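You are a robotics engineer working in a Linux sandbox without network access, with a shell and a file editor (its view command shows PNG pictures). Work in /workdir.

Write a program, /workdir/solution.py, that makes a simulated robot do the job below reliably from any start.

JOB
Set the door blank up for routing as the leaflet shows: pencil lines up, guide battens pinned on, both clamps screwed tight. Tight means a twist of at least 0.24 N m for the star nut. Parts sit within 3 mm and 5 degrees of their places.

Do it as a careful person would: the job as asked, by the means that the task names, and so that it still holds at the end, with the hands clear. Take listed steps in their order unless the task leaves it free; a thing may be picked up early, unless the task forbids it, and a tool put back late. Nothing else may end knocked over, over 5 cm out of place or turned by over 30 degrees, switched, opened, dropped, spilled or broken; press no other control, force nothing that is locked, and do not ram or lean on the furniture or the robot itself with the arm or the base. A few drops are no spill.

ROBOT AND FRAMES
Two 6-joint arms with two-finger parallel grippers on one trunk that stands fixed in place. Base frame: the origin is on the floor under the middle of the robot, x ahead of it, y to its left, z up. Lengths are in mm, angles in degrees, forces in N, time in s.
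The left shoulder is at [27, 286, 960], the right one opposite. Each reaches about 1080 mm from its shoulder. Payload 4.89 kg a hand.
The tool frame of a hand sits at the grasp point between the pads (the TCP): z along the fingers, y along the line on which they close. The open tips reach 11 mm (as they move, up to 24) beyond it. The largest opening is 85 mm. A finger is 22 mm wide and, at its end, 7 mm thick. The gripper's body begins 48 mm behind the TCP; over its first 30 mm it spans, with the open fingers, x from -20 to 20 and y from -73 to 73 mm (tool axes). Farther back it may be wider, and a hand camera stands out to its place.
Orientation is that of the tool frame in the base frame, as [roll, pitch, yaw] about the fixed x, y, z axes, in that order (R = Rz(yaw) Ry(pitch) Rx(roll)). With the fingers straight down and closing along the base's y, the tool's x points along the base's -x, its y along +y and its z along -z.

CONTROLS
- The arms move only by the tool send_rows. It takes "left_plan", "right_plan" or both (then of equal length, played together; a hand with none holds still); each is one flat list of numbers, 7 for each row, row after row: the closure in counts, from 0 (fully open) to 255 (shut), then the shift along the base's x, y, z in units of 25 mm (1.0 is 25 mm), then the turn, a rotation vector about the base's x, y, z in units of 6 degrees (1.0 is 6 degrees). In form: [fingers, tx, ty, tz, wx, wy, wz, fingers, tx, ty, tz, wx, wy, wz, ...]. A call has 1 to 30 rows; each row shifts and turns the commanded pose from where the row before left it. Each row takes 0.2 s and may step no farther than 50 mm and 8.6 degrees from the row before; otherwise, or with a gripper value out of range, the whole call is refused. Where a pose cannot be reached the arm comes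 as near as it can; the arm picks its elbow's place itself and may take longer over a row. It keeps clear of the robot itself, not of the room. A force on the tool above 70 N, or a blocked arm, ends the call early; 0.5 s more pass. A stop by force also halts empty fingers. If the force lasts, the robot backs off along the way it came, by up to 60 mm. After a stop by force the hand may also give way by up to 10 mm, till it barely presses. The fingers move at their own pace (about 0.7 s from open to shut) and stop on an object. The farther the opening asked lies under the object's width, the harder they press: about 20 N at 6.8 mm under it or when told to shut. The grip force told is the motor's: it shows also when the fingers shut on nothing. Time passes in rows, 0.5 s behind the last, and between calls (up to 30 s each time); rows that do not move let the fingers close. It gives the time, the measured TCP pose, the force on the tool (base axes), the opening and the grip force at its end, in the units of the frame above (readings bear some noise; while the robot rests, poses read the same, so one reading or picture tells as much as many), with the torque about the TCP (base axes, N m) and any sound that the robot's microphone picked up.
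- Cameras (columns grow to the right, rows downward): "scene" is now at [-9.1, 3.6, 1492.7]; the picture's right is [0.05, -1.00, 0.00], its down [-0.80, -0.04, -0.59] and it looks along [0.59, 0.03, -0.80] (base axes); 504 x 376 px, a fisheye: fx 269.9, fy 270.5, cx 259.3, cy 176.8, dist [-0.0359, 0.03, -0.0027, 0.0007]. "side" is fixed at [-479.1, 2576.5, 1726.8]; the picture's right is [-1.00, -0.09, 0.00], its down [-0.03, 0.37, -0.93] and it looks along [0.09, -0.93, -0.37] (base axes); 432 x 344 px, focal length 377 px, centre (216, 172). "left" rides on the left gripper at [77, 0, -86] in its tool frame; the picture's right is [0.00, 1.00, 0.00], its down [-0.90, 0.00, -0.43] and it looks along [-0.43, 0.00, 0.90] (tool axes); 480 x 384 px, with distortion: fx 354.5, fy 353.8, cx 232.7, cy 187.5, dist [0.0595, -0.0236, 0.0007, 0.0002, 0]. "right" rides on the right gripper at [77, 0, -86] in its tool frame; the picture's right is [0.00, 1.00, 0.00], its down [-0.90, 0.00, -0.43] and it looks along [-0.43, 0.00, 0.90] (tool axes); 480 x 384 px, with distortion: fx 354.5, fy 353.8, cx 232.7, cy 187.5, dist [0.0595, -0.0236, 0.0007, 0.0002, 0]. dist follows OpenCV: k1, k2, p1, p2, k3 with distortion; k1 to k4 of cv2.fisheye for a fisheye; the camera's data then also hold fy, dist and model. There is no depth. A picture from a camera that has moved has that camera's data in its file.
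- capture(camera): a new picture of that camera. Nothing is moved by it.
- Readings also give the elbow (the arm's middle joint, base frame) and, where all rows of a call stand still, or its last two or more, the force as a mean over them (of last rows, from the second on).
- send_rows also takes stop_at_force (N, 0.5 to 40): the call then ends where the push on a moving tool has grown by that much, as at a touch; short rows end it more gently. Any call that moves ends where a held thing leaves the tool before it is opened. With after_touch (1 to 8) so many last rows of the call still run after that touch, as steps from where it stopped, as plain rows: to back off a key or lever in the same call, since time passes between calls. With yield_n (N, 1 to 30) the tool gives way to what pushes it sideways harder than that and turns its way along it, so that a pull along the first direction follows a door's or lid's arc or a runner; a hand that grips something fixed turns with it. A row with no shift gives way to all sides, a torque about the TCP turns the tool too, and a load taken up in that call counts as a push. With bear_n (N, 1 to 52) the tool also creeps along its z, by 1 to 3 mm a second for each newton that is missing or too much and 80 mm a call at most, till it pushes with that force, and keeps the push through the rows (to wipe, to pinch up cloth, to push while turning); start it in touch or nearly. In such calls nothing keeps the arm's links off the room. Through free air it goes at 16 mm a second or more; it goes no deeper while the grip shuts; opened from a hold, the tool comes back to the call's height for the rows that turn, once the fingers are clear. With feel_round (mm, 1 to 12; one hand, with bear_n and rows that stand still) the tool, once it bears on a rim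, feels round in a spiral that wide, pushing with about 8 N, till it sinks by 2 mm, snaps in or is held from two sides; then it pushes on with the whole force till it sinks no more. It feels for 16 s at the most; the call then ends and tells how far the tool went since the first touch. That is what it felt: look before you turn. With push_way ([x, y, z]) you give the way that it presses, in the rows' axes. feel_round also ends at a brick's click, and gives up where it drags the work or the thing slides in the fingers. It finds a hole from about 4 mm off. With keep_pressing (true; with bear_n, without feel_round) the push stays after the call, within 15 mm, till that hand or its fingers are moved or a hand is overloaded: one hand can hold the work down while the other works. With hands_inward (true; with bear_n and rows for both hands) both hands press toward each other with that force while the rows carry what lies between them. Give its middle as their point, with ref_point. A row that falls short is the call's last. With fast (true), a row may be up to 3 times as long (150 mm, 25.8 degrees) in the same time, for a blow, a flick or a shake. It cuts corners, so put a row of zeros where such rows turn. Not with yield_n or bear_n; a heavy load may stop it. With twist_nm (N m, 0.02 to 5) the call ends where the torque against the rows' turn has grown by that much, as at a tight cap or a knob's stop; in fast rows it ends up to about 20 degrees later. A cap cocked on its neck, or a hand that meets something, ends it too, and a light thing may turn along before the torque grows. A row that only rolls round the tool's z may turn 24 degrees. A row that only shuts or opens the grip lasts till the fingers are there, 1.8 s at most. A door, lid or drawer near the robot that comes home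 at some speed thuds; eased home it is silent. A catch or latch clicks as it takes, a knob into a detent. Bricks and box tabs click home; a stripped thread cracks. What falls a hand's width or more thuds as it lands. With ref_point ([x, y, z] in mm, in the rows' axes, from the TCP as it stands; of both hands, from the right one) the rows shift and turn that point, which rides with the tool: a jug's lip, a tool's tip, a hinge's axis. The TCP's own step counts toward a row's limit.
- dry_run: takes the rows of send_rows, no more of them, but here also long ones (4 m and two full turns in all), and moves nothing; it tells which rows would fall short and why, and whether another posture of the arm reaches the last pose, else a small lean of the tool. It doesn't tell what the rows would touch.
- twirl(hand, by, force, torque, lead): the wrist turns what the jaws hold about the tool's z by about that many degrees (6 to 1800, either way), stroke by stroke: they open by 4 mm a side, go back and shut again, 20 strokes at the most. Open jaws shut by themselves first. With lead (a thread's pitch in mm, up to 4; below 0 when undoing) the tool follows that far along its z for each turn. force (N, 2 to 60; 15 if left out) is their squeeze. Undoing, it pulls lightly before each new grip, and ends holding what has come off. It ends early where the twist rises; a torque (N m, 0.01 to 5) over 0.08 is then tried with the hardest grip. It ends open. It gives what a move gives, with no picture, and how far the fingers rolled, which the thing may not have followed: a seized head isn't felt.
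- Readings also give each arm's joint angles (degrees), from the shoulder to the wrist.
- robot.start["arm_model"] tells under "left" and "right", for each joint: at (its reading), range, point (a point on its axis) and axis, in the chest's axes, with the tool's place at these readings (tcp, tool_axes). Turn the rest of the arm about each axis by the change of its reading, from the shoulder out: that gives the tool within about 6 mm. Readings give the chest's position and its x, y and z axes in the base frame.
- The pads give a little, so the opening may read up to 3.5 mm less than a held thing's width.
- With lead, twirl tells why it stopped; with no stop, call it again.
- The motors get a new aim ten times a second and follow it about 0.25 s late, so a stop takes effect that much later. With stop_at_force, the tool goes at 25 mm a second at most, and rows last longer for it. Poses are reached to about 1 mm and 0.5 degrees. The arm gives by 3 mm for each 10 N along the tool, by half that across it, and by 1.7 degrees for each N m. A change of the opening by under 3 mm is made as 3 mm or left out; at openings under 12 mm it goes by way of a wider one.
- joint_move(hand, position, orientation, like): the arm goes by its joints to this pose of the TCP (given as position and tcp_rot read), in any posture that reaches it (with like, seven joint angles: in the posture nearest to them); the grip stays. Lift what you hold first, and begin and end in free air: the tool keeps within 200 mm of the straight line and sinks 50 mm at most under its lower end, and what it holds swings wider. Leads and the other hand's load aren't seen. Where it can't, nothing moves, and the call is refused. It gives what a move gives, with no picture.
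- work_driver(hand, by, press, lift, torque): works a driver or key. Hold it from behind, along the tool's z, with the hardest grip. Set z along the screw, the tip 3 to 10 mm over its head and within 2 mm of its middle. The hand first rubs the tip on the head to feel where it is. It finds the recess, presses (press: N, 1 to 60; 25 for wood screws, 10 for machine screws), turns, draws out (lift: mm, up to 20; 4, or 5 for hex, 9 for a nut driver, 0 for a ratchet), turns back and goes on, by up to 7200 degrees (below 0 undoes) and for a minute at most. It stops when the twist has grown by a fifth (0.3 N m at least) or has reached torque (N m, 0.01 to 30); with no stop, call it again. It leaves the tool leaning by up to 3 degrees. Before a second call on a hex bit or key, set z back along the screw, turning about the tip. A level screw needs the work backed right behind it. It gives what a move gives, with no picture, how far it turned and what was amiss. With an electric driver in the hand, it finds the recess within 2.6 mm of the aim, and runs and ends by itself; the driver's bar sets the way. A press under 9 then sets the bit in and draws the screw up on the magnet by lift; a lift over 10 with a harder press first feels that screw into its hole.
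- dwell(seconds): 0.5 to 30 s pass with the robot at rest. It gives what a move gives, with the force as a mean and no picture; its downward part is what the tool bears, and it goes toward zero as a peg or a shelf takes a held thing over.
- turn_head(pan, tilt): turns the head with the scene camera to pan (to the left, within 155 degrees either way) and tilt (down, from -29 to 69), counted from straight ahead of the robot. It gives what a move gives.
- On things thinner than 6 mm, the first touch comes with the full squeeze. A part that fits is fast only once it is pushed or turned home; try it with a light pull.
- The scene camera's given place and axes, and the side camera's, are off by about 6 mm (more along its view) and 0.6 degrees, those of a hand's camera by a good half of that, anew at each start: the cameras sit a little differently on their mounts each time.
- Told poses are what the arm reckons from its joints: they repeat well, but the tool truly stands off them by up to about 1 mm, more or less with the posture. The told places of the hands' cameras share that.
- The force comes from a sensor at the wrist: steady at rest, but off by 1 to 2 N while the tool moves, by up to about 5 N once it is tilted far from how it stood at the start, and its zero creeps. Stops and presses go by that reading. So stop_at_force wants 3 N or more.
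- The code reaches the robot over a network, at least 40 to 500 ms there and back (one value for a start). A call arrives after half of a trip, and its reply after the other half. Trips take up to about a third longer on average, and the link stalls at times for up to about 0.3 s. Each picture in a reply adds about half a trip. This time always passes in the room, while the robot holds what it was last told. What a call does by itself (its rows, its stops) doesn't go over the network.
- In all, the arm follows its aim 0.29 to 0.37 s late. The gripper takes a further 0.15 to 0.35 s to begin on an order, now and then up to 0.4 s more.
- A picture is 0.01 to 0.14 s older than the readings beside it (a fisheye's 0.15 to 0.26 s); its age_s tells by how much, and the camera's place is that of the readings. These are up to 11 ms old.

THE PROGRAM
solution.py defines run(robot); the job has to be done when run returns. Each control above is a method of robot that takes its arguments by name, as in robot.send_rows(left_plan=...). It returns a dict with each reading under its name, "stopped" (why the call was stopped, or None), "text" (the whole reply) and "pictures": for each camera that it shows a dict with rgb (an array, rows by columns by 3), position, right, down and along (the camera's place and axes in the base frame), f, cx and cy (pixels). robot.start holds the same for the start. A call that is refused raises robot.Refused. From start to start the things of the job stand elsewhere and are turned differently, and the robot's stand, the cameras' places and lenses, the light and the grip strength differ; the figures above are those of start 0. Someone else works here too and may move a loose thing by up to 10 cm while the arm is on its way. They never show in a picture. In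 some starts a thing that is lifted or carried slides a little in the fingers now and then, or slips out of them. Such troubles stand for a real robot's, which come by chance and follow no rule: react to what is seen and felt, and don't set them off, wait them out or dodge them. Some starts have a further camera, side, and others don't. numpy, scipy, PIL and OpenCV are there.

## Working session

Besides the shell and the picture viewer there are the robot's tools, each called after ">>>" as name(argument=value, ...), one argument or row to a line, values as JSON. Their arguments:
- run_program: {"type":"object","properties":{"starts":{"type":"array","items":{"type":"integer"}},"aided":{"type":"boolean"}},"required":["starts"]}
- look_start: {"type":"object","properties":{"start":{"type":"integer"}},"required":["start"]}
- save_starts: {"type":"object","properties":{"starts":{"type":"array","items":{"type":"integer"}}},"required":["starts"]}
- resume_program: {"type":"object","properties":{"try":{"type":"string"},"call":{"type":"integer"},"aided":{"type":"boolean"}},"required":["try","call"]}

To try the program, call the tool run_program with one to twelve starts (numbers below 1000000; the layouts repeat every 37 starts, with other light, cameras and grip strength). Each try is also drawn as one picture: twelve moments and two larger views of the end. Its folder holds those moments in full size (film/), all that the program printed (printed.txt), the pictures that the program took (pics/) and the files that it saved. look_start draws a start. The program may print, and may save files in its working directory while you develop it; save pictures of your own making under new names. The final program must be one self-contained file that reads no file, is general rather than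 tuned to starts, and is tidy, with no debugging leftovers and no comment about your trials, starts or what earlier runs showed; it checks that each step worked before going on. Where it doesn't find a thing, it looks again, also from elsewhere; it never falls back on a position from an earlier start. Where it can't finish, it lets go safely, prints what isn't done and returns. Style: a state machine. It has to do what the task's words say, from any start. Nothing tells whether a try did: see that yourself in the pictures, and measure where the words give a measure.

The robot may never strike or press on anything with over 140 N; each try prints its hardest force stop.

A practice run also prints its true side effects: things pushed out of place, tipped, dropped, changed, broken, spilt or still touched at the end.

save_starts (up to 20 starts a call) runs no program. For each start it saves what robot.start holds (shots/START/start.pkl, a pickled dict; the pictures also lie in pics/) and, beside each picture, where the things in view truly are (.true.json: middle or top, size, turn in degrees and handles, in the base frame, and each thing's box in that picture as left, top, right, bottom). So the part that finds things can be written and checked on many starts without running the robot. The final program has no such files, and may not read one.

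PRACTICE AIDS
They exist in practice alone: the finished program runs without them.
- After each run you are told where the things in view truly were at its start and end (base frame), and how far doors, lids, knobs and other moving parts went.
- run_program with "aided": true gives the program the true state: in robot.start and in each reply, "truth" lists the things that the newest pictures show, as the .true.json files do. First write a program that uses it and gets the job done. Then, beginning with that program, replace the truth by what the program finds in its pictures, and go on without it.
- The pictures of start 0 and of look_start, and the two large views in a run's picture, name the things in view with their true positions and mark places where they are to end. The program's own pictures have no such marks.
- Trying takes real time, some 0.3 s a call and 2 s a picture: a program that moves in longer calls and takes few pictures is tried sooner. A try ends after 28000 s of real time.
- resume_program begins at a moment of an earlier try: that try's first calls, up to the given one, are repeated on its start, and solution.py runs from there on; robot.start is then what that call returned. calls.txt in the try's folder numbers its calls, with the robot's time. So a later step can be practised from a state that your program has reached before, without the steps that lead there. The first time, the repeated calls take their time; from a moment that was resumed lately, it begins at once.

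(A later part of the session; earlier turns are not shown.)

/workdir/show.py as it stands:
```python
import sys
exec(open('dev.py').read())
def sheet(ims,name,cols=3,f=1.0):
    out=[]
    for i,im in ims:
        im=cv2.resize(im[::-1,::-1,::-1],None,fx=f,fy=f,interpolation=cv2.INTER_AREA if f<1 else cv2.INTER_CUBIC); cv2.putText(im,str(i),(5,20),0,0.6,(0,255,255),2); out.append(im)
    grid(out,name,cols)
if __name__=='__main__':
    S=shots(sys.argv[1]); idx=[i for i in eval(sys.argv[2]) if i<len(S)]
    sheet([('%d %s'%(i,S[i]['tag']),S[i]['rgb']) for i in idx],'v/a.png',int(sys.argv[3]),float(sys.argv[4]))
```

>>> run_program(
  starts=[200,201,202,203,204,205,206,207,208,209,210,211],
)

```text
start 200: the program ran to its end; ended at 1391 s after 492 calls; force stops 0; side effects: none; picture: runs/033_start200/film.png
truly, at the start (base frame, mm): door blank middle [864.0, 266.0, 768.0], turned -9.0 degrees; guide pin middle [727.0, 57.0, 747.0], turned -173.0 degrees; guide pin middle [701.0, 238.0, 747.0], turned 26.0 degrees; guide pin middle [655.0, 438.0, 747.0], turned 49.0 degrees; guide pin middle [772.0, 439.0, 747.0], turned 109.0 degrees; backing strip middle [670.0, 95.0, 749.0], turned -90.0 degrees; long guide batten middle [935.0, -264.0, 748.0], turned 1.0 degrees; short guide batten middle [908.0, -394.0, 748.0], turned -82.0 degrees; clamp bar middle [659.0, -414.0, 746.0], turned 40.0 degrees; backing strip middle [663.0, -210.0, 749.0], turned -83.0 degrees; long guide batten middle [913.0, -325.0, 748.0], turned 6.0 degrees; short guide batten middle [1018.0, -470.0, 748.0], turned -93.0 degrees; clamp bar middle [701.0, -518.0, 746.0], turned -130.0 degrees; star nut middle [738.0, -416.0, 750.0], turned -151.0 degrees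; star nut middle [928.0, -525.0, 750.0], turned 146.0 degrees; guide pin block middle [670.0, 315.0, 751.0], turned -90.0 degrees
truly, at the end (base frame, mm): door blank middle [840.0, -40.0, 779.0], turned -90.0 degrees; guide pin middle [767.0, 69.0, 795.0], turned 87.0 degrees; guide pin middle [913.0, 68.0, 795.0], turned 56.0 degrees; guide pin middle [913.0, -148.0, 795.0], turned 76.0 degrees; backing strip middle [784.0, -39.0, 764.0], turned -90.0 degrees; long guide batten middle [767.0, -40.0, 793.0], turned 90.0 degrees; short guide batten middle [840.0, 68.0, 793.0], turned -90.0 degrees; clamp bar middle [840.0, 105.0, 807.0], turned 90.0 degrees; backing strip middle [897.0, -40.0, 764.0], turned -90.0 degrees; long guide batten middle [913.0, -40.0, 793.0], turned 90.0 degrees; short guide batten middle [840.0, -148.0, 793.0], turned -90.0 degrees; clamp bar middle [840.0, -187.0, 807.0], turned -90.0 degrees; star nut middle [840.0, 106.0, 823.0], turned -104.0 degrees; star nut middle [840.0, -186.0, 823.0], turned -153.0 degrees
truly, parts that move: green box right inner wall turns from 90 (shut) to 0 (open) degrees: 0 at the start, 0 to 0 on the way, 0 at the end
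seated 15 calls 492 real 1962 ['the long batten slipped out ;'] caught 0

start 201: the program ran to its end; ended at 416 s after 179 calls; force stops 0; side effects: none; picture: runs/033_start201/film.png
truly, at the start (base frame, mm): door blank middle [851.0, 249.0, 768.0], turned 2.0 degrees; guide pin middle [617.0, 171.0, 747.0], turned 105.0 degrees; guide pin middle [704.0, 465.0, 747.0], turned 54.0 degrees; guide pin middle [805.0, 430.0, 747.0], turned -6.0 degrees; guide pin middle [610.0, 120.0, 747.0], turned -168.0 degrees; backing strip middle [681.0, 107.0, 749.0], turned -88.0 degrees; long guide batten middle [896.0, -266.0, 748.0], turned -2.0 degrees; short guide batten middle [978.0, -93.0, 748.0], turned -171.0 degrees; clamp bar middle [673.0, -528.0, 746.0], turned 168.0 degrees; backing strip middle [682.0, -170.0, 749.0], turned -87.0 degrees; long guide batten middle [929.0, -323.0, 748.0], turned -2.0 degrees; short guide batten middle [1012.0, -413.0, 748.0], turned 110.0 degrees; clamp bar middle [961.0, -519.0, 746.0], turned 12.0 degrees; star nut middle [729.0, -348.0, 750.0], turned 11.0 degrees; star nut middle [753.0, -525.0, 750.0], turned -172.0 degrees; guide pin block middle [670.0, 315.0, 751.0], turned -90.0 degrees
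truly, at the end (base frame, mm): door blank middle [840.0, -40.0, 779.0], turned 90.0 degrees; backing strip middle [897.0, -41.0, 764.0], turned 90.0 degrees; long guide batten middle [896.0, -266.0, 748.0], turned -2.0 degrees; short guide batten middle [956.0, -92.0, 748.0], turned 180.0 degrees; clamp bar middle [673.0, -528.0, 746.0], turned 168.0 degrees; backing strip middle [784.0, -41.0, 764.0], turned -90.0 degrees; long guide batten middle [911.0, -41.0, 810.0], turned 90.0 degrees; short guide batten middle [1012.0, -413.0, 748.0], turned 110.0 degrees; clamp bar middle [961.0, -519.0, 746.0], turned 12.0 degrees; star nut middle [729.0, -348.0, 750.0], turned 11.0 degrees; star nut middle [753.0, -525.0, 750.0], turned -172.0 degrees
Gave up: there was no place to lay the long batten down
Not done: 2 x long batten
Not done: 2 x short batten
Not done: 4 x guide pin
Not done: 2 x clamp bar
Not done: 2 x star nut
seated 3 calls 179 real 1912 ['the long batten has moved ;', 'the long batten has slid too far in the fingers ;', 'the long batten has slid too far in the fingers ;', 'there was no place to lay the long batten down ;', 'there was no place to lay the long batten down ;', 'there was no place to lay the long batten down ;', 'there was no place to lay the long batten down ;', 'there was no place to lay the long batten down ;'] caught 3

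start 202: the program ran to its end; ended at 1511 s after 634 calls; force stops 0; side effects: none; picture: runs/033_start202/film.png
truly, at the start (base frame, mm): door blank middle [895.0, 303.0, 768.0], turned 18.0 degrees; guide pin middle [706.0, 324.0, 747.0], turned 23.0 degrees; guide pin middle [718.0, 503.0, 747.0], turned -28.0 degrees; guide pin middle [693.0, 420.0, 747.0], turned -123.0 degrees; guide pin middle [859.0, 193.0, 747.0], turned -102.0 degrees; backing strip middle [677.0, 107.0, 749.0], turned -90.0 degrees; long guide batten middle [881.0, -254.0, 748.0], turned 3.0 degrees; short guide batten middle [697.0, -562.0, 748.0], turned 78.0 degrees; clamp bar middle [719.0, -410.0, 746.0], turned -98.0 degrees; backing strip middle [683.0, -207.0, 749.0], turned -94.0 degrees; long guide batten middle [906.0, -331.0, 748.0], turned 12.0 degrees; short guide batten middle [891.0, -543.0, 748.0], turned 121.0 degrees; clamp bar middle [992.0, -402.0, 746.0], turned 4.0 degrees; star nut middle [785.0, -427.0, 750.0], turned -4.0 degrees; star nut middle [633.0, -490.0, 750.0], turned 142.0 degrees; guide pin block middle [670.0, 315.0, 751.0], turned -90.0 degrees
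truly, at the end (base frame, mm): door blank middle [839.0, -40.0, 779.0], turned 90.0 degrees; guide pin middle [767.0, 68.0, 795.0], turned 63.0 degrees; guide pin middle [913.0, 69.0, 795.0], turned 79.0 degrees; guide pin middle [913.0, -148.0, 795.0], turned -101.0 degrees; backing strip middle [897.0, -41.0, 764.0], turned 90.0 degrees; long guide batten middle [767.0, -40.0, 793.0], turned 90.0 degrees; short guide batten middle [840.0, -148.0, 793.0], turned 90.0 degrees; clamp bar middle [840.0, -187.0, 807.0], turned 90.0 degrees; backing strip middle [783.0, -40.0, 764.0], turned -90.0 degrees; long guide batten middle [913.0, -40.0, 793.0], turned 90.0 degrees; short guide batten middle [840.0, 68.0, 793.0], turned 90.0 degrees; clamp bar middle [840.0, 105.0, 807.0], turned 90.0 degrees; star nut middle [840.0, 106.0, 823.0], turned 5.0 degrees; star nut middle [840.0, -186.0, 823.0], turned 140.0 degrees
truly, parts that move: green box right inner wall turns from 90 (shut) to 0 (open) degrees: 0 at the start, 0 to 0 on the way, 0 at the end
seated 15 calls 634 real 2200 ['the long batten slipped out ;', 'the left arm was stopped on its way ;', 'the grip on the guide pin missed ;', 'the grip on the guide pin missed ;', 'the grip on the guide pin missed ;', 'the grip on the guide pin missed ;', 'the grip on the guide pin missed ;', 'the grip on the guide pin missed ;'] caught 0

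start 203: the program ran to its end; ended at 1276 s after 492 calls; force stops 0; side effects: none; picture: runs/033_start203/film.png
truly, at the start (base frame, mm): door blank middle [934.0, 291.0, 768.0], turned -8.0 degrees; guide pin middle [818.0, 446.0, 747.0], turned 117.0 degrees; guide pin middle [756.0, 235.0, 747.0], turned -151.0 degrees; guide pin middle [968.0, 137.0, 747.0], turned 7.0 degrees; guide pin middle [677.0, 440.0, 747.0], turned 112.0 degrees; backing strip middle [654.0, 100.0, 749.0], turned -88.0 degrees; long guide batten middle [904.0, -250.0, 748.0], turned 3.0 degrees; short guide batten middle [980.0, -444.0, 748.0], turned 93.0 degrees; clamp bar middle [777.0, -413.0, 746.0], turned -74.0 degrees; backing strip middle [653.0, -167.0, 749.0], turned -88.0 degrees; long guide batten middle [879.0, -335.0, 748.0], turned 3.0 degrees; short guide batten middle [886.0, -560.0, 748.0], turned 116.0 degrees; clamp bar middle [665.0, -374.0, 746.0], turned 154.0 degrees; star nut middle [699.0, -519.0, 750.0], turned -96.0 degrees; star nut middle [759.0, -538.0, 750.0], turned 36.0 degrees; guide pin block middle [670.0, 315.0, 751.0], turned -90.0 degrees
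truly, at the end (base frame, mm): door blank middle [840.0, -40.0, 779.0], turned -90.0 degrees; guide pin middle [767.0, -148.0, 795.0], turned 79.0 degrees; guide pin middle [913.0, 68.0, 795.0], turned 65.0 degrees; guide pin middle [767.0, 68.0, 795.0], turned 56.0 degrees; guide pin middle [913.0, -148.0, 795.0], turned 71.0 degrees; backing strip middle [897.0, -41.0, 764.0], turned -90.0 degrees; long guide batten middle [766.0, -40.0, 793.0], turned 90.0 degrees; short guide batten middle [840.0, 68.0, 793.0], turned 90.0 degrees; clamp bar middle [841.0, -187.0, 807.0], turned 90.0 degrees; backing strip middle [783.0, -40.0, 764.0], turned -90.0 degrees; long guide batten middle [914.0, -40.0, 793.0], turned 90.0 degrees; short guide batten middle [840.0, -148.0, 793.0], turned -90.0 degrees; clamp bar middle [840.0, 105.0, 807.0], turned -90.0 degrees; star nut middle [840.0, 106.0, 823.0], turned -52.0 degrees; star nut middle [840.0, -186.0, 823.0], turned 79.0 degrees
truly, parts that move: green box right inner wall turns from 90 (shut) to 0 (open) degrees: 0 at the start, 0 to 0 on the way, 0 at the end; green box right wall top turns from 90 (shut) to 0 (open) degrees: 0 at the start, 0 to 0 on the way, 0 at the end
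seated 15 calls 492 real 1843 [] caught 0

start 204: the program ran to its end; ended at 1366 s after 507 calls; force stops 0; side effects: none; picture: runs/033_start204/film.png
truly, at the start (base frame, mm): door blank middle [933.0, 287.0, 768.0], turned 6.0 degrees; guide pin middle [613.0, 150.0, 747.0], turned -136.0 degrees; guide pin middle [787.0, 169.0, 747.0], turned 73.0 degrees; guide pin middle [776.0, 434.0, 747.0], turned 179.0 degrees; guide pin middle [721.0, 321.0, 747.0], turned 157.0 degrees; backing strip middle [686.0, 93.0, 749.0], turned -84.0 degrees; long guide batten middle [833.0, -258.0, 748.0], turned 3.0 degrees; short guide batten middle [909.0, -373.0, 748.0], turned -91.0 degrees; clamp bar middle [664.0, -343.0, 746.0], turned 0.0 degrees; backing strip middle [652.0, -166.0, 749.0], turned -90.0 degrees; long guide batten middle [862.0, -326.0, 748.0], turned 3.0 degrees; short guide batten middle [919.0, -435.0, 748.0], turned -77.0 degrees; clamp bar middle [706.0, -475.0, 746.0], turned -106.0 degrees; star nut middle [781.0, -412.0, 750.0], turned 58.0 degrees; guide pin block middle [670.0, 315.0, 751.0], turned -90.0 degrees
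truly, at the end (base frame, mm): door blank middle [840.0, -40.0, 779.0], turned 90.0 degrees; guide pin middle [913.0, 68.0, 795.0], turned 110.0 degrees; guide pin middle [767.0, 68.0, 795.0], turned 79.0 degrees; guide pin middle [913.0, -148.0, 795.0], turned 34.0 degrees; backing strip middle [783.0, -40.0, 764.0], turned -90.0 degrees; long guide batten middle [767.0, -40.0, 793.0], turned 90.0 degrees; short guide batten middle [840.0, 68.0, 793.0], turned -90.0 degrees; clamp bar middle [840.0, 105.0, 807.0], turned 90.0 degrees; backing strip middle [896.0, -40.0, 764.0], turned -90.0 degrees; long guide batten middle [913.0, -40.0, 793.0], turned 90.0 degrees; short guide batten middle [839.0, -148.0, 793.0], turned -90.0 degrees; clamp bar middle [840.0, -187.0, 807.0], turned 90.0 degrees; star nut middle [840.0, 106.0, 823.0], turned 72.0 degrees; star nut middle [840.0, -186.0, 823.0], turned 145.0 degrees
truly, parts that move: green box right inner wall turns from 90 (shut) to 0 (open) degrees: 0 at the start, 0 to 0 on the way, 0 at the end; green box right outer wall turns from 90 (shut) to 0 (open) degrees: -0 at the start, -0 to -0 on the way, -0 at the end
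seated 15 calls 507 real 2134 ['the grip on the guide pin missed ;', 'the grip on the guide pin missed ;', 'the grip on the guide pin missed ;', 'the guide pin has moved ;', 'the star nut has moved ;'] caught 0

start 205: the program ran to its end; ended at 1332 s after 453 calls; force stops 0; side effects: none; picture: runs/033_start205/film.png
truly, at the start (base frame, mm): door blank middle [943.0, 351.0, 768.0], turned -17.0 degrees; guide pin middle [621.0, 301.0, 747.0], turned 78.0 degrees; guide pin middle [773.0, 324.0, 747.0], turned 161.0 degrees; guide pin middle [623.0, 434.0, 747.0], turned -172.0 degrees; backing strip middle [674.0, 133.0, 749.0], turned -99.0 degrees; long guide batten middle [875.0, -211.0, 748.0], turned 6.0 degrees; short guide batten middle [948.0, -362.0, 748.0], turned -82.0 degrees; clamp bar middle [761.0, -502.0, 746.0], turned 126.0 degrees; backing strip middle [661.0, -202.0, 749.0], turned -94.0 degrees; long guide batten middle [883.0, -277.0, 748.0], turned 7.0 degrees; short guide batten middle [1019.0, -459.0, 748.0], turned 70.0 degrees; clamp bar middle [836.0, -490.0, 746.0], turned -101.0 degrees; star nut middle [646.0, -450.0, 750.0], turned 93.0 degrees; star nut middle [651.0, -367.0, 750.0], turned -37.0 degrees; guide pin block middle [688.0, 354.0, 751.0], turned -96.0 degrees
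truly, at the end (base frame, mm): door blank middle [840.0, 9.0, 779.0], turned -90.0 degrees; guide pin middle [767.0, 118.0, 795.0], turned 74.0 degrees; guide pin middle [913.0, 117.0, 795.0], turned 73.0 degrees; backing strip middle [897.0, 10.0, 764.0], turned -90.0 degrees; long guide batten middle [767.0, 10.0, 793.0], turned 90.0 degrees; short guide batten middle [840.0, 118.0, 793.0], turned -90.0 degrees; clamp bar middle [840.0, 156.0, 807.0], turned -90.0 degrees; backing strip middle [783.0, 10.0, 764.0], turned -90.0 degrees; long guide batten middle [913.0, 10.0, 793.0], turned 90.0 degrees; short guide batten middle [840.0, -99.0, 793.0], turned 90.0 degrees; clamp bar middle [840.0, -137.0, 807.0], turned -90.0 degrees; star nut middle [840.0, -136.0, 823.0], turned 89.0 degrees; star nut middle [840.0, 156.0, 823.0], turned 15.0 degrees
truly, parts that move: green box right inner wall turns from 90 (shut) to 0 (open) degrees: 0 at the start, 0 to 0 on the way, 0 at the end
seated 15 calls 453 real 1894 ['the backing strip has moved ;'] caught 0

start 206: the program ran to its end; ended at 1431 s after 548 calls; force stops 0; side effects: none; picture: runs/033_start206/film.png
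truly, at the start (base frame, mm): door blank middle [922.0, 286.0, 768.0], turned -5.0 degrees; guide pin middle [752.0, 470.0, 747.0], turned -155.0 degrees; guide pin middle [730.0, 416.0, 747.0], turned -58.0 degrees; guide pin middle [611.0, 279.0, 747.0], turned 161.0 degrees; guide pin middle [756.0, 352.0, 747.0], turned -84.0 degrees; backing strip middle [642.0, 107.0, 749.0], turned -90.0 degrees; long guide batten middle [839.0, -261.0, 748.0], turned -4.0 degrees; short guide batten middle [899.0, -389.0, 748.0], turned -88.0 degrees; clamp bar middle [687.0, -524.0, 746.0], turned -74.0 degrees; backing strip middle [670.0, -170.0, 749.0], turned -90.0 degrees; long guide batten middle [877.0, -333.0, 748.0], turned 6.0 degrees; short guide batten middle [1085.0, -457.0, 748.0], turned -60.0 degrees; clamp bar middle [806.0, -454.0, 746.0], turned 40.0 degrees; star nut middle [640.0, -331.0, 750.0], turned -21.0 degrees; star nut middle [887.0, -569.0, 750.0], turned 62.0 degrees; guide pin block middle [670.0, 315.0, 751.0], turned -90.0 degrees
truly, at the end (base frame, mm): door blank middle [840.0, -40.0, 779.0], turned -90.0 degrees; guide pin middle [912.0, -148.0, 795.0], turned 68.0 degrees; guide pin middle [913.0, 68.0, 795.0], turned 83.0 degrees; guide pin middle [767.0, 68.0, 795.0], turned 88.0 degrees; backing strip middle [897.0, -41.0, 764.0], turned -90.0 degrees; long guide batten middle [766.0, -41.0, 793.0], turned 90.0 degrees; short guide batten middle [840.0, 68.0, 793.0], turned -90.0 degrees; clamp bar middle [840.0, 105.0, 807.0], turned 90.0 degrees; backing strip middle [783.0, -40.0, 764.0], turned -90.0 degrees; long guide batten middle [913.0, -40.0, 793.0], turned 90.0 degrees; short guide batten middle [839.0, -148.0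, 793.0], turned -90.0 degrees; clamp bar middle [840.0, -186.0, 807.0], turned 90.0 degrees; star nut middle [840.0, 106.0, 823.0], turned 3.0 degrees; star nut middle [840.0, -186.0, 823.0], turned 79.0 degrees
truly, parts that move: green box right inner wall turns from 90 (shut) to 0 (open) degrees: 0 at the start, 0 to 0 on the way, 0 at the end; green box right outer wall turns from 90 (shut) to 0 (open) degrees: -0 at the start, -0 to -0 on the way, -0 at the end
seated 15 calls 548 real 2041 ['the long batten has moved ;'] caught 0

start 207: the program ran to its end; ended at 1761 s after 710 calls; force stops 0; side effects: none; picture: runs/033_start207/film.png
truly, at the start (base frame, mm): door blank middle [921.0, 312.0, 768.0], turned -12.0 degrees; guide pin middle [853.0, 168.0, 747.0], turned 99.0 degrees; guide pin middle [617.0, 257.0, 747.0], turned 136.0 degrees; guide pin middle [916.0, 162.0, 747.0], turned -100.0 degrees; guide pin middle [677.0, 221.0, 747.0], turned -69.0 degrees; backing strip middle [679.0, 71.0, 749.0], turned -86.0 degrees; long guide batten middle [999.0, -288.0, 748.0], turned -1.0 degrees; short guide batten middle [931.0, -391.0, 748.0], turned -91.0 degrees; clamp bar middle [653.0, -414.0, 746.0], turned -86.0 degrees; backing strip middle [639.0, -211.0, 749.0], turned 93.0 degrees; long guide batten middle [833.0, -340.0, 748.0], turned 4.0 degrees; short guide batten middle [908.0, -436.0, 748.0], turned -90.0 degrees; clamp bar middle [935.0, -517.0, 746.0], turned 56.0 degrees; star nut middle [758.0, -477.0, 750.0], turned 110.0 degrees; star nut middle [758.0, -418.0, 750.0], turned -79.0 degrees; guide pin block middle [670.0, 315.0, 751.0], turned -90.0 degrees
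truly, at the end (base frame, mm): door blank middle [840.0, -41.0, 779.0], turned -90.0 degrees; guide pin middle [913.0, -149.0, 795.0], turned -146.0 degrees; guide pin middle [767.0, 68.0, 795.0], turned 81.0 degrees; guide pin middle [913.0, 67.0, 795.0], turned 98.0 degrees; backing strip middle [783.0, -41.0, 764.0], turned -90.0 degrees; long guide batten middle [767.0, -40.0, 793.0], turned 90.0 degrees; short guide batten middle [840.0, -149.0, 793.0], turned 90.0 degrees; clamp bar middle [840.0, 105.0, 807.0], turned 90.0 degrees; backing strip middle [897.0, -41.0, 764.0], turned 90.0 degrees; long guide batten middle [914.0, -41.0, 793.0], turned 90.0 degrees; short guide batten middle [840.0, 68.0, 793.0], turned 90.0 degrees; clamp bar middle [841.0, -187.0, 807.0], turned 90.0 degrees; star nut middle [840.0, -186.0, 823.0], turned 80.0 degrees; star nut middle [840.0, 106.0, 823.0], turned -114.0 degrees
seated 15 calls 710 real 2664 ['the left arm was stopped on its way ;', 'the long batten slipped out ;', 'the right arm was stopped on its way ;', 'the guide pin has moved ;', 'the grip on the guide pin missed ;'] caught 0

start 208: the program ran to its end; ended at 1602 s after 519 calls; force stops 1, the hardest at 70 N; side effects: none; picture: runs/033_start208/film.png
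truly, at the start (base frame, mm): door blank middle [899.0, 306.0, 768.0], turned -9.0 degrees; guide pin middle [726.0, 101.0, 747.0], turned -11.0 degrees; guide pin middle [683.0, 235.0, 747.0], turned 76.0 degrees; guide pin middle [620.0, 338.0, 747.0], turned -89.0 degrees; backing strip middle [649.0, 88.0, 749.0], turned -91.0 degrees; long guide batten middle [842.0, -259.0, 748.0], turned -5.0 degrees; short guide batten middle [917.0, -466.0, 748.0], turned -114.0 degrees; clamp bar middle [703.0, -419.0, 746.0], turned 72.0 degrees; backing strip middle [653.0, -225.0, 749.0], turned -88.0 degrees; long guide batten middle [867.0, -360.0, 748.0], turned 2.0 degrees; short guide batten middle [792.0, -523.0, 748.0], turned 175.0 degrees; clamp bar middle [885.0, -574.0, 746.0], turned 148.0 degrees; star nut middle [629.0, -423.0, 750.0], turned 91.0 degrees; star nut middle [717.0, -538.0, 750.0], turned 127.0 degrees; guide pin block middle [697.0, 339.0, 751.0], turned -81.0 degrees
truly, at the end (base frame, mm): door blank middle [840.0, -40.0, 779.0], turned -90.0 degrees; guide pin middle [767.0, 67.0, 795.0], turned 82.0 degrees; guide pin middle [913.0, 68.0, 795.0], turned -107.0 degrees; guide pin middle [913.0, -148.0, 795.0], turned 88.0 degrees; backing strip middle [897.0, -40.0, 764.0], turned -90.0 degrees; long guide batten middle [766.0, -40.0, 793.0], turned 90.0 degrees; short guide batten middle [840.0, 68.0, 793.0], turned -90.0 degrees; clamp bar middle [840.0, 105.0, 807.0], turned 90.0 degrees; backing strip middle [783.0, -41.0, 764.0], turned -90.0 degrees; long guide batten middle [913.0, -40.0, 793.0], turned 90.0 degrees; short guide batten middle [839.0, -148.0, 793.0], turned -90.0 degrees; clamp bar middle [840.0, -187.0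, 807.0], turned -90.0 degrees; star nut middle [840.0, 106.0, 823.0], turned 132.0 degrees; star nut middle [840.0, -186.0, 823.0], turned 148.0 degrees
truly, parts that move: green box right inner wall turns from 90 (shut) to 0 (open) degrees: 0 at the start, 0 to 0 on the way, 0 at the end
seated 15 calls 519 real 2363 ['the grip on the guide pin missed ;', 'the grip on the guide pin missed ;', 'the grip on the guide pin missed ;', 'the grip on the guide pin missed ;', 'the grip on the guide pin missed ;'] caught 0

start 209: the program ran to its end; ended at 1259 s after 467 calls; force stops 0; side effects: none; picture: runs/033_start209/film.png
truly, at the start (base frame, mm): door blank middle [937.0, 303.0, 768.0], turned 8.0 degrees; guide pin middle [615.0, 264.0, 747.0], turned -155.0 degrees; guide pin middle [648.0, 452.0, 747.0], turned -74.0 degrees; guide pin middle [767.0, 409.0, 747.0], turned -42.0 degrees; guide pin middle [721.0, 56.0, 747.0], turned -159.0 degrees; backing strip middle [655.0, 82.0, 749.0], turned -92.0 degrees; long guide batten middle [852.0, -281.0, 748.0], turned 5.0 degrees; short guide batten middle [974.0, -386.0, 748.0], turned -86.0 degrees; clamp bar middle [692.0, -527.0, 746.0], turned -30.0 degrees; backing strip middle [685.0, -187.0, 749.0], turned -89.0 degrees; long guide batten middle [855.0, -334.0, 748.0], turned 0.0 degrees; short guide batten middle [893.0, -440.0, 748.0], turned -91.0 degrees; clamp bar middle [719.0, -414.0, 746.0], turned -97.0 degrees; star nut middle [891.0, -548.0, 750.0], turned -48.0 degrees; star nut middle [634.0, -371.0, 750.0], turned -11.0 degrees; guide pin block middle [670.0, 315.0, 751.0], turned -90.0 degrees
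truly, at the end (base frame, mm): door blank middle [840.0, -41.0, 779.0], turned 90.0 degrees; guide pin middle [913.0, -148.0, 795.0], turned 80.0 degrees; guide pin middle [766.0, -149.0, 795.0], turned 99.0 degrees; guide pin middle [913.0, 68.0, 795.0], turned 56.0 degrees; guide pin middle [767.0, 68.0, 795.0], turned -122.0 degrees; backing strip middle [897.0, -40.0, 764.0], turned -90.0 degrees; long guide batten middle [767.0, -40.0, 793.0], turned 90.0 degrees; short guide batten middle [840.0, -148.0, 793.0], turned -90.0 degrees; clamp bar middle [840.0, 105.0, 807.0], turned 90.0 degrees; backing strip middle [784.0, -40.0, 764.0], turned -90.0 degrees; long guide batten middle [913.0, -40.0, 793.0], turned 90.0 degrees; short guide batten middle [840.0, 68.0, 793.0], turned -90.0 degrees; clamp bar middle [840.0, -186.0, 807.0], turned 90.0 degrees; star nut middle [840.0, -186.0, 823.0], turned -162.0 degrees; star nut middle [840.0, 106.0, 823.0], turned 10.0 degrees
truly, parts that move: green box right inner wall turns from 90 (shut) to 0 (open) degrees: 0 at the start, 0 to 0 on the way, 0 at the end
seated 15 calls 467 real 1942 [] caught 0

start 210: the program ran to its end; ended at 1760 s after 682 calls; force stops 0; side effects: none; picture: runs/033_start210/film.png
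truly, at the start (base frame, mm): door blank middle [887.0, 319.0, 768.0], turned -3.0 degrees; guide pin middle [727.0, 103.0, 747.0], turned 4.0 degrees; guide pin middle [782.0, 452.0, 747.0], turned -75.0 degrees; guide pin middle [727.0, 268.0, 747.0], turned -153.0 degrees; backing strip middle [670.0, 95.0, 749.0], turned -90.0 degrees; long guide batten middle [861.0, -278.0, 748.0], turned 2.0 degrees; short guide batten middle [928.0, -379.0, 748.0], turned -89.0 degrees; clamp bar middle [689.0, -502.0, 746.0], turned -162.0 degrees; backing strip middle [669.0, -223.0, 749.0], turned -83.0 degrees; long guide batten middle [908.0, -330.0, 748.0], turned -1.0 degrees; short guide batten middle [935.0, -502.0, 748.0], turned -50.0 degrees; clamp bar middle [769.0, -425.0, 746.0], turned -90.0 degrees; star nut middle [822.0, -441.0, 750.0], turned -50.0 degrees; star nut middle [701.0, -383.0, 750.0], turned -87.0 degrees; guide pin block middle [670.0, 315.0, 751.0], turned -90.0 degrees; blank rest middle [887.0, 319.0, 751.0], turned -3.0 degrees
truly, at the end (base frame, mm): door blank middle [840.0, -40.0, 779.0], turned -90.0 degrees; guide pin middle [767.0, 68.0, 795.0], turned 57.0 degrees; guide pin middle [913.0, 68.0, 795.0], turned 97.0 degrees; guide pin middle [913.0, -148.0, 795.0], turned 106.0 degrees; backing strip middle [783.0, -40.0, 764.0], turned -90.0 degrees; long guide batten middle [767.0, -40.0, 793.0], turned 90.0 degrees; short guide batten middle [840.0, -148.0, 793.0], turned 90.0 degrees; clamp bar middle [840.0, 106.0, 807.0], turned 90.0 degrees; backing strip middle [897.0, -40.0, 764.0], turned 90.0 degrees; long guide batten middle [914.0, -40.0, 793.0], turned 90.0 degrees; short guide batten middle [841.0, 68.0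, 793.0], turned -90.0 degrees; clamp bar middle [840.0, -187.0, 807.0], turned 90.0 degrees; star nut middle [840.0, -186.0, 823.0], turned -101.0 degrees; star nut middle [840.0, 106.0, 823.0], turned -52.0 degrees
truly, parts that move: green box right inner wall turns from 90 (shut) to 0 (open) degrees: 0 at the start, 0 to 0 on the way, 0 at the end
seated 15 calls 682 real 2664 ['the short batten would not go into its seat ;', 'the short batten would not go into its seat ;', 'the grip on the guide pin missed ;'] caught 6

start 211: the program ran to its end; ended at 1526 s after 536 calls; force stops 0; side effects: none; picture: runs/033_start211/film.png
truly, at the start (base frame, mm): door blank middle [878.0, 272.0, 768.0], turned 0.0 degrees; guide pin middle [710.0, 432.0, 747.0], turned -126.0 degrees; guide pin middle [641.0, 263.0, 747.0], turned -15.0 degrees; guide pin middle [768.0, 428.0, 747.0], turned -19.0 degrees; backing strip middle [670.0, 98.0, 749.0], turned -79.0 degrees; long guide batten middle [856.0, -276.0, 748.0], turned -5.0 degrees; short guide batten middle [849.0, -388.0, 748.0], turned -89.0 degrees; clamp bar middle [830.0, -540.0, 746.0], turned -151.0 degrees; backing strip middle [683.0, -175.0, 749.0], turned -87.0 degrees; long guide batten middle [846.0, -333.0, 748.0], turned -4.0 degrees; short guide batten middle [1032.0, -461.0, 748.0], turned -165.0 degrees; clamp bar middle [647.0, -509.0, 746.0], turned -12.0 degrees; star nut middle [756.0, -461.0, 750.0], turned 168.0 degrees; star nut middle [680.0, -435.0, 750.0], turned 29.0 degrees; guide pin block middle [705.0, 320.0, 751.0], turned -92.0 degrees
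truly, at the end (base frame, mm): door blank middle [840.0, -40.0, 779.0], turned 90.0 degrees; backing strip middle [897.0, -40.0, 764.0], turned 90.0 degrees; long guide batten middle [755.0, -224.0, 787.0], turned 8.0 degrees; short guide batten middle [840.0, 67.0, 793.0], turned -90.0 degrees; clamp bar middle [830.0, -540.0, 746.0], turned -151.0 degrees; backing strip middle [783.0, -40.0, 764.0], turned -90.0 degrees; long guide batten middle [914.0, -41.0, 793.0], turned 90.0 degrees; short guide batten middle [766.0, -75.0, 793.0], turned -180.0 degrees; clamp bar middle [647.0, -509.0, 746.0], turned -12.0 degrees; star nut middle [756.0, -461.0, 750.0], turned 168.0 degrees; star nut middle [680.0, -435.0, 750.0], turned 29.0 degrees
truly, parts that move: green box right inner wall turns from 90 (shut) to 0 (open) degrees: 0 at the start, 0 to 0 on the way, 0 at the end
Gave up: a short batten was not found
Not done: 1 x short batten
Not done: 4 x guide pin
Not done: 2 x clamp bar
Not done: 2 x star nut
seated 6 calls 536 real 2352 ['the backing strip has moved ;', 'the long batten has moved ;', 'the long batten was not found again ;', 'the long batten has moved ;', 'the long batten has moved ;', 'the long batten has moved ;', 'the long batten has moved ;', 'the long batten has moved ;'] caught 0
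```

```bash
cd /workdir; cat lg.py; echo; tail -n +5 runs/033_start201/log.txt | cut -c1-2600 | head -8
```

```text
import sys,re
# lg.py run pattern [maxchars]
t=open(sys.argv[1]+'/log.txt').read().split('\n')
for l in t:
    if re.search(sys.argv[2],l): print(re.sub(r'np.float64','',l)[:int(sys.argv[3]) if len(sys.argv)>3 else 1500])

[choose@103] right long batten at (928.6, -323.1, 738.7; yaw 178.30, lean 0.00) 0 [-1.7 8. 0. ] cost 0.8 (73.0, 0.0, 30.0; yaw 90.00, lean 0.00); [approach] #36; #37; SETBACK the long batten has moved ; [recover] 
[choose@110] right long batten at (928.5, -323.0, 738.4; yaw 178.28, lean 0.00) 0 [-1.72 8. 0. ] cost 1.1 (73.0, 0.0, 30.0; yaw 90.00, lean 0.00); [approach] #38; 
[choose@112] right long batten at (988.1, -350.4, 738.8; yaw 177.64, lean 0.00) 0 [-2.36 8. 0. ] cost 1.1 (73.0, 0.0, 30.0; yaw 90.00, lean 0.00); [approach] #39; #40; long batten at (988.1, -350.2, 738.7; yaw 177.60, lean 0.00) [-0.23 -0.13 0.09] [-2.4 8. -0. ] 42.00; [grasp] at [0.1 0.2 -0.1][0.3 0.09 0.04]; width 24.10 [-0.7 0.3 0.2]; [carry] #41; in hand [0.1 0.1 1.2][-0.19 -0.83 -0.01] 0.97; [seat] #42; in hand [0.8 0.4 0.3][1.81 0.39 -0.6 ] 0.96; jig [-0. 0.1 0. ][0. 0. 0.06] 0.95; 0.50 False [-0. -0.1 8.1][-0.06 -0.07 -0.1 ] [-0.2 0.5 1.9]; felt None [0.5 -0.5 7.9][-0.36 -0.08 0.61] [-0.5 -0.8 3.9]; 0.50 False [0.3 -0.5 7.9][-0.26 -0.27 0.49] [-1.3 0.5 1.5]; felt None [0.5 -0.4 7.7][-0.26 0.23 -0.37] [1.5 -1.1 3.7]; 0.50 False [0.4 -0.1 7.7][-0.16 0.13 -0.38] [-0.2 1.3 1.3]; #43; in hand [0.1 1. 6. ][7.6 0.21 0. ] 0.93; miss [-2.33 0.88 -2.17] [1.89 2.56 29.17]; CAUGHT; #44; in hand [-0.1 -0.1 1. ][0.57 -0.34 0.08] 0.93; jig [-0. 0.3 -0. ][0. 0. 0.03] 0.96; 0.50 False [0.2 0.3 6.9][0. 0.05 0.13] [-0.7 -0.4 1.4]; felt None [0.2 -0.4 6.8][-0.29 -0.45 -0.05] [-0.8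 -0.7 5.3]; 0.50 False [0.2 -0.3 6.9][-0.3 -0.05 -0.07] [-1. -0.4 1.7]; felt None [0.5 -0.6 6.8][-0.1 -0.05 0.03] [2.2 0.1 5.4]; 0.50 False [0.2 -0.6 6.9][-0.09 -0.15 0.04] [-0.1 -0.9 1.7]; #45; in hand [0.3 1. 5.5][7.14 0.25 -0.2 ] 0.86; miss [-2.55 1.7 -2.45] [1.24 2.35 26.91]; CAUGHT; #46; in hand [0.1 -0.2 8.6][3.43 0.12 -0.07] 0.92; jig [0.1 -0.2 0.3][0. 0. 0.07] 0.88; SETBACK the long batten has slid too far in the fingers ; [recover] [lay_down] [inspect] #47; #48; [check] #49; #50; SIGHT long batten 0 (666.1, -80.7, 739.3; yaw 90.32, lean 0.00) [0.9]; 
[choose@154] right long batten at (666.1, -80.7, 739.3; yaw 90.32, lean 0.00) 0 [90.32 -0. 0. ] cost 1.4 (73.0, 0.0, 30.0; yaw 90.00, lean 0.00); [approach] #51; #52; long batten at (665.9, -80.5, 738.6; yaw 90.27, lean 0.00) [-0.37 0.22 -0.47] [90.27 -0. 0. ] 42.00; [grasp] at [0.4 1.1 -0.3][-0.3 -0.2 0.23]; width 24.10 [-1. 0.8 0. ]; [carry] #53; in hand [0.1 0.3 0.5][0.49 0. -0.18] 0.95; [seat] #54; in hand [0.4 -0. 0.6][1.17 -0.37 -0.18] 0.92; jig [-0.1 0.1 0. ][0. 0. 0.05] 0.98; 0.50 False [0.3 0.3 7.7][0.15 0.02 -0.21] [-0.3 -0.2 1.3]; felt None [0.5 -0.9 7.6][-0.44 -0.18 0.19] [0.1 -0.7 3.5]; 0.50 False [0.4 -0.9 7.6][-0.44 -0.38 0.1 ] [-0.9 0.6 0.8]; felt None [0.3 -0.4 7.6][-0.15 0.42 -0.02] [-0.5 -1.8 6. ]; 0.50 False [0.1 -0.1 7.5][-0.05 0.12 -0.02] [-0.9 0.1 2.9]; #55; in hand [0. 0.6 8.9][8.83 0.03 -0.14] 0.90; miss [-3.31 2.19 -2.19] [1.97 2.68 34.62]; CAUGHT; #56; in hand [0.1 -0.1 0.3][-0. -0.09 -0.04] 0.85; jig [-0.1 0.3 0. ][0. 0. 0.04] 0.97; SETBACK the long batten has slid too far in the fingers ; [recover] [lay_down] no way (908.2, -88.7, 828.6; yaw -89.30, lean 175.77) (666.0, -125.9, 786.3; yaw -89.46, lean 169.51); no way (908.2, -88.7, 828.6; yaw -89.30, lean 175.77) (665.8, -34.2, 786.3; yaw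 90.54, lean 169.51); no way (908.2, -88.7, 828.6; yaw -89.30, lean 175.77) (666.0, -165.9, 786.3; yaw -89.46, lean 169.51); no way (908.2, -88.7, 828.6; yaw -89.30, lean 175.77) (665.8, -74.2, 786.3; yaw 90.54, lean 169.51); no way (908.2, -88.7, 828.6; yaw -89.30, lean 175.77) (685.8, -34.2, 786.3; yaw 90.54, lean 169.51); no way (908.2, -88.7, 828.6; yaw -89.30, lean 175.77) (666.0, -85.9, 786.3; yaw -89.46, lean 169.51); no way (908.2, -88.7, 828.6; yaw -89.30, lean 175.77) (665.8, 5.8, 786.3; yaw 90.54, lean 169.51); no way (908.2, -88.7, 828.6; yaw -89.30, lean 175.77) (685.8, -74.2, 786.3; yaw 90.54, lean 169.51); no way (908.2, -88.7, 828.6; yaw -89.30, lean 175.77) (646.0, -125.9, 786.3; yaw -89.46, lean 169.51); no way (908.2, -88.7, 828.6; yaw -89.30, lean 175.77) (645.8, -34.2, 786.3; yaw 90.54, lean 169.51); no way (908.2, -88.7, 828.6; yaw -89.30, lean 175.77) (666.0, -205.9, 786.3; yaw -89.46, lean 169.51); no way (908.2, -88.7, 828.6; yaw -89.30, lean 175.77) (665.8, -114.2, 786.3; yaw 90.54, lean 169.51); no way (908.2, -88.7, 828.6; yaw -89.30, lean 175.77) (686.0, -85.9, 786.3; yaw -89.46, lean 169.51); no way (908.2, -88.7, 828.6; yaw -89.30, lean 175.77) (685.8, 5.8, 786.3; yaw 90.54, lean 169.51); no way (908.2, -88.7, 828.6; yaw -89.30, lean 175.77) (666.0, -45.9, 786.3; yaw -89.46, lean 169.51); no way (908.2, -88.7, 8
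```

```bash
cd /workdir && head -4 runs/033_start201/log.txt | cut -c1-1500; python3 show.py runs/033_start201 '[42,43,46,54,55,56]' 3 1.0
```

```text
[find_wall] #0; [survey] #1; #2; #3; #4; #5; #6; #7; #8; #9; #10; #11; left [0.95 2.17 0.78] (839.9, -40.4, 755.0; yaw -0.01, lean 0.00) 0.88; #12; #13; #14; right [1.18 2.31 -2.05] (839.6, -40.3, 754.1; yaw -0.01, lean 0.00) 0.92; 739.57 -659.00 596.00 16; 
[choose@33] right backing strip at (681.2, 106.8, 739.9; yaw 91.54, lean 0.00) 0 [-88.46 -0. 0. ] cost 1.0 (57.0, 0.0, 0.0; yaw 90.00, lean 0.00); [approach] #15; #16; backing strip at (681.0, 107.1, 738.6; yaw 91.64, lean 0.00) [0.14 0.21 -0.54] [91.64 -8. 0. ] 74.00; [grasp] at [-0.2 0. -0.7][-0.31 0.29 0.11]; width 56.10 [-1.4 0.2 0.8]; [carry] #17; in hand [0. -0. -0.3][0.31 -0.13 -0.17] 1.00; [seat] #18; in hand [-0.1 0. -0.2][-0.03 0.09 0. ] 1.00; jig [-0.1 0. -0. ][0. 0. 0.03] 0.53; 14 True [-0.1 -0.5 0. ][0.07 0.23 0.04] [-1.2 0.8 -1. ]; 0 False [-0.6 0.6 8. ][-0.23 -0.17 -0.02] [-2.7 1.3 -1.9]; felt None [-0.4 -0.2 -0.8][-0.03 0.13 -0.08] [-4.9 3.6 2.8]; 0 True [-0.4 -0.2 -0.8][-0.03 0.13 -0.08] [-5.8 1.2 1.1]; #19; in hand [-0. -0. 0.2][-0.25 -0.01 -0.03] 0.98; miss [0.12 -0.54 -1.21] [0.23 -0.41 -0.02]; [release] [check] #20; #21; SIGHT backing strip 0 [-0.3 -0.6 -1. ][-0.09 -0.23 0.04] [0.99]; 
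[choose@58] right backing strip at (681.6, -170.0, 739.2; yaw 92.62, lean 0.00) 0 [92.62 -0. 0. ] cost 1.3 (-57.0, 0.0, 0.0; yaw 90.00, lean 0.00); [approach] #22; #23; backing strip at (681.5, -169.6, 739.0; yaw 92.57, lean 0.00) [-0.33 0.05 -0.21] [92.57 -0. 0. ] 67.00; [grasp] at [0.4 0.6 -0.2][-0.1 -0. -0.07]; width 56.10 [-0.5 1. 0.4]; [carry] #24; in hand [-0.1 -0. -0.3][-0.3 0.03 0.11] 1.00; [seat] #25; in hand [-0.1 0.1 -0.1][0.06 0.17 0.01] 0.96; jig [-0.1 0.4 0. ][0. 0. -0.03] 0.70; 14 True [-0.3 0.4 -0.2][0.16 0.11 0.16] [-0.9 1.1 -1. ]; 0 True [0.4 -0.7 -0.5][0.06 0.21 0.06] [-0.9 1.3 -1.1]; #26; in hand [0.1 -0. -0.2][-0.17 0.06 -0.05] 1.00; miss [-0.72 -0.56 -1.16] [-0.58 -0.09 -0.26]; [release] [check] #27; #28; SIGHT backing strip 0 [0.5 -0.4 -0.2][-0.03 0.42 0.01] [0.97]; 
[choose@81] left door blank at (851.0, 248.4, 762.0; yaw 1.78, lean 0.00) 0 [-88.22 -0. 0. ] cost 0.2 (0.0, 0.0, 18.0; yaw 90.00, lean 0.00); [approach] #29; #30; door blank at (850.7, 248.8, 761.8; yaw 1.76, lean 0.00) [0.17 0.31 -0.57] [-88.24 -0. 0. ] 42.50; [grasp] at [-0.2 -0. -0.1][-0.1 -0. 0.24]; width 26.90 [0.3 0.2 0. ]; [carry] #31; in hand [-0. -0. -0.5][0.42 0.09 -0.02] 1.00; [seat] #32; in hand [-0.1 -0. 0.1][-0.06 0.01 -0.03] 1.00; jig [0. 0. 0.][0. 0. 0.] 0.00; 0 True [-0.2 0.2 -0.3][-0.23 0.13 -0.25] [0.4 1.4 -0.8]; #33; in hand [0. 0. -0.1][0.22 0.21 0.04] 0.98; miss [-0.41 -0.63 -0.91] [0.12 0.17 0.14]; [release] [check] #34; #35; SIGHT door blank 0 [-0.3 0.2 0.2][-0.06 -0.37 -0.18] [0.99]; 
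```

View /workdir/v/a.png

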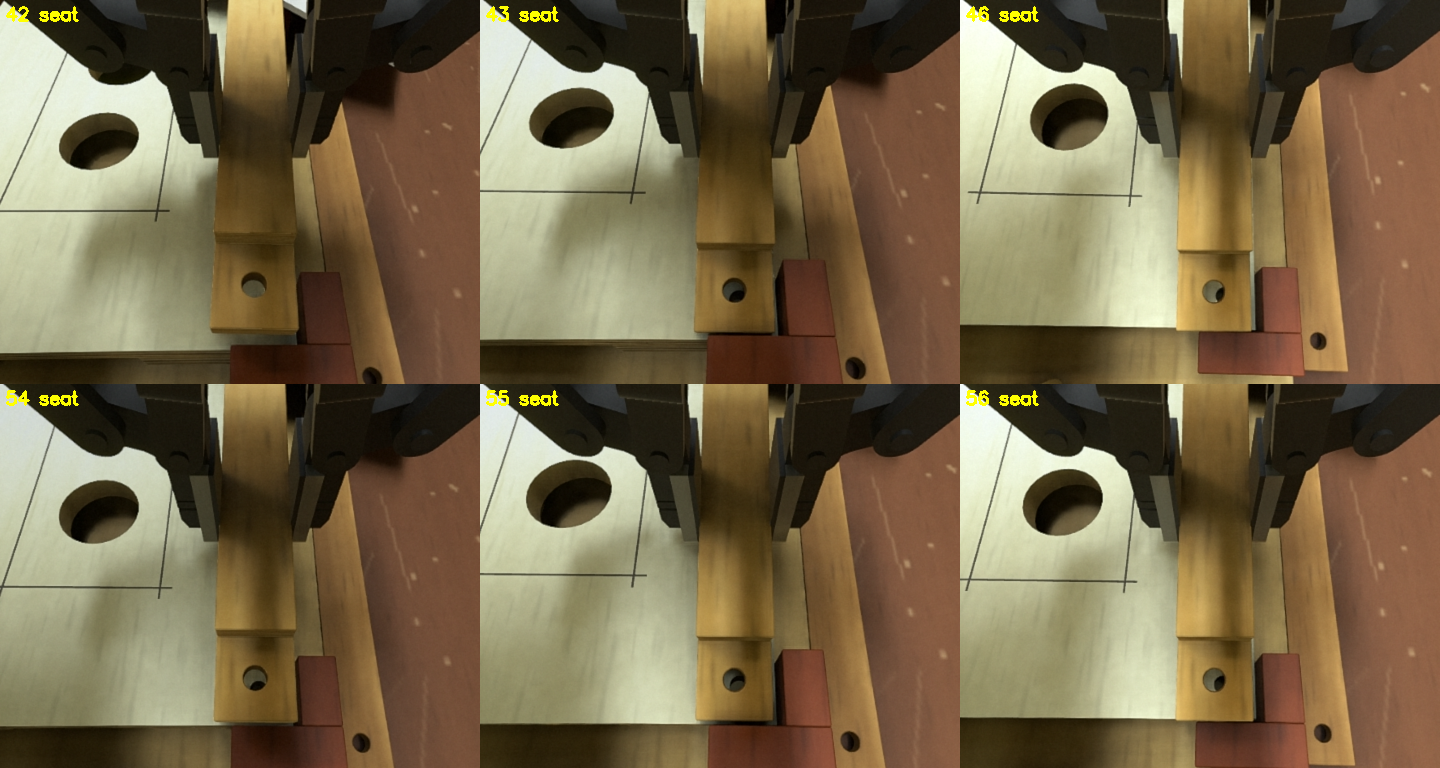

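```bash
cd /workdir && ls runs/033_start201/film; python3 show.py runs/033_start201 '[34,35,47,48,40,41]' 3 1.0
```

```text
00_0s.png
01_16s.png
02_37s.png
03_90s.png
04_112s.png
05_137s.png
06_163s.png
07_193s.png
08_232s.png
09_292s.png
10_344s.png
11_416s.png
```

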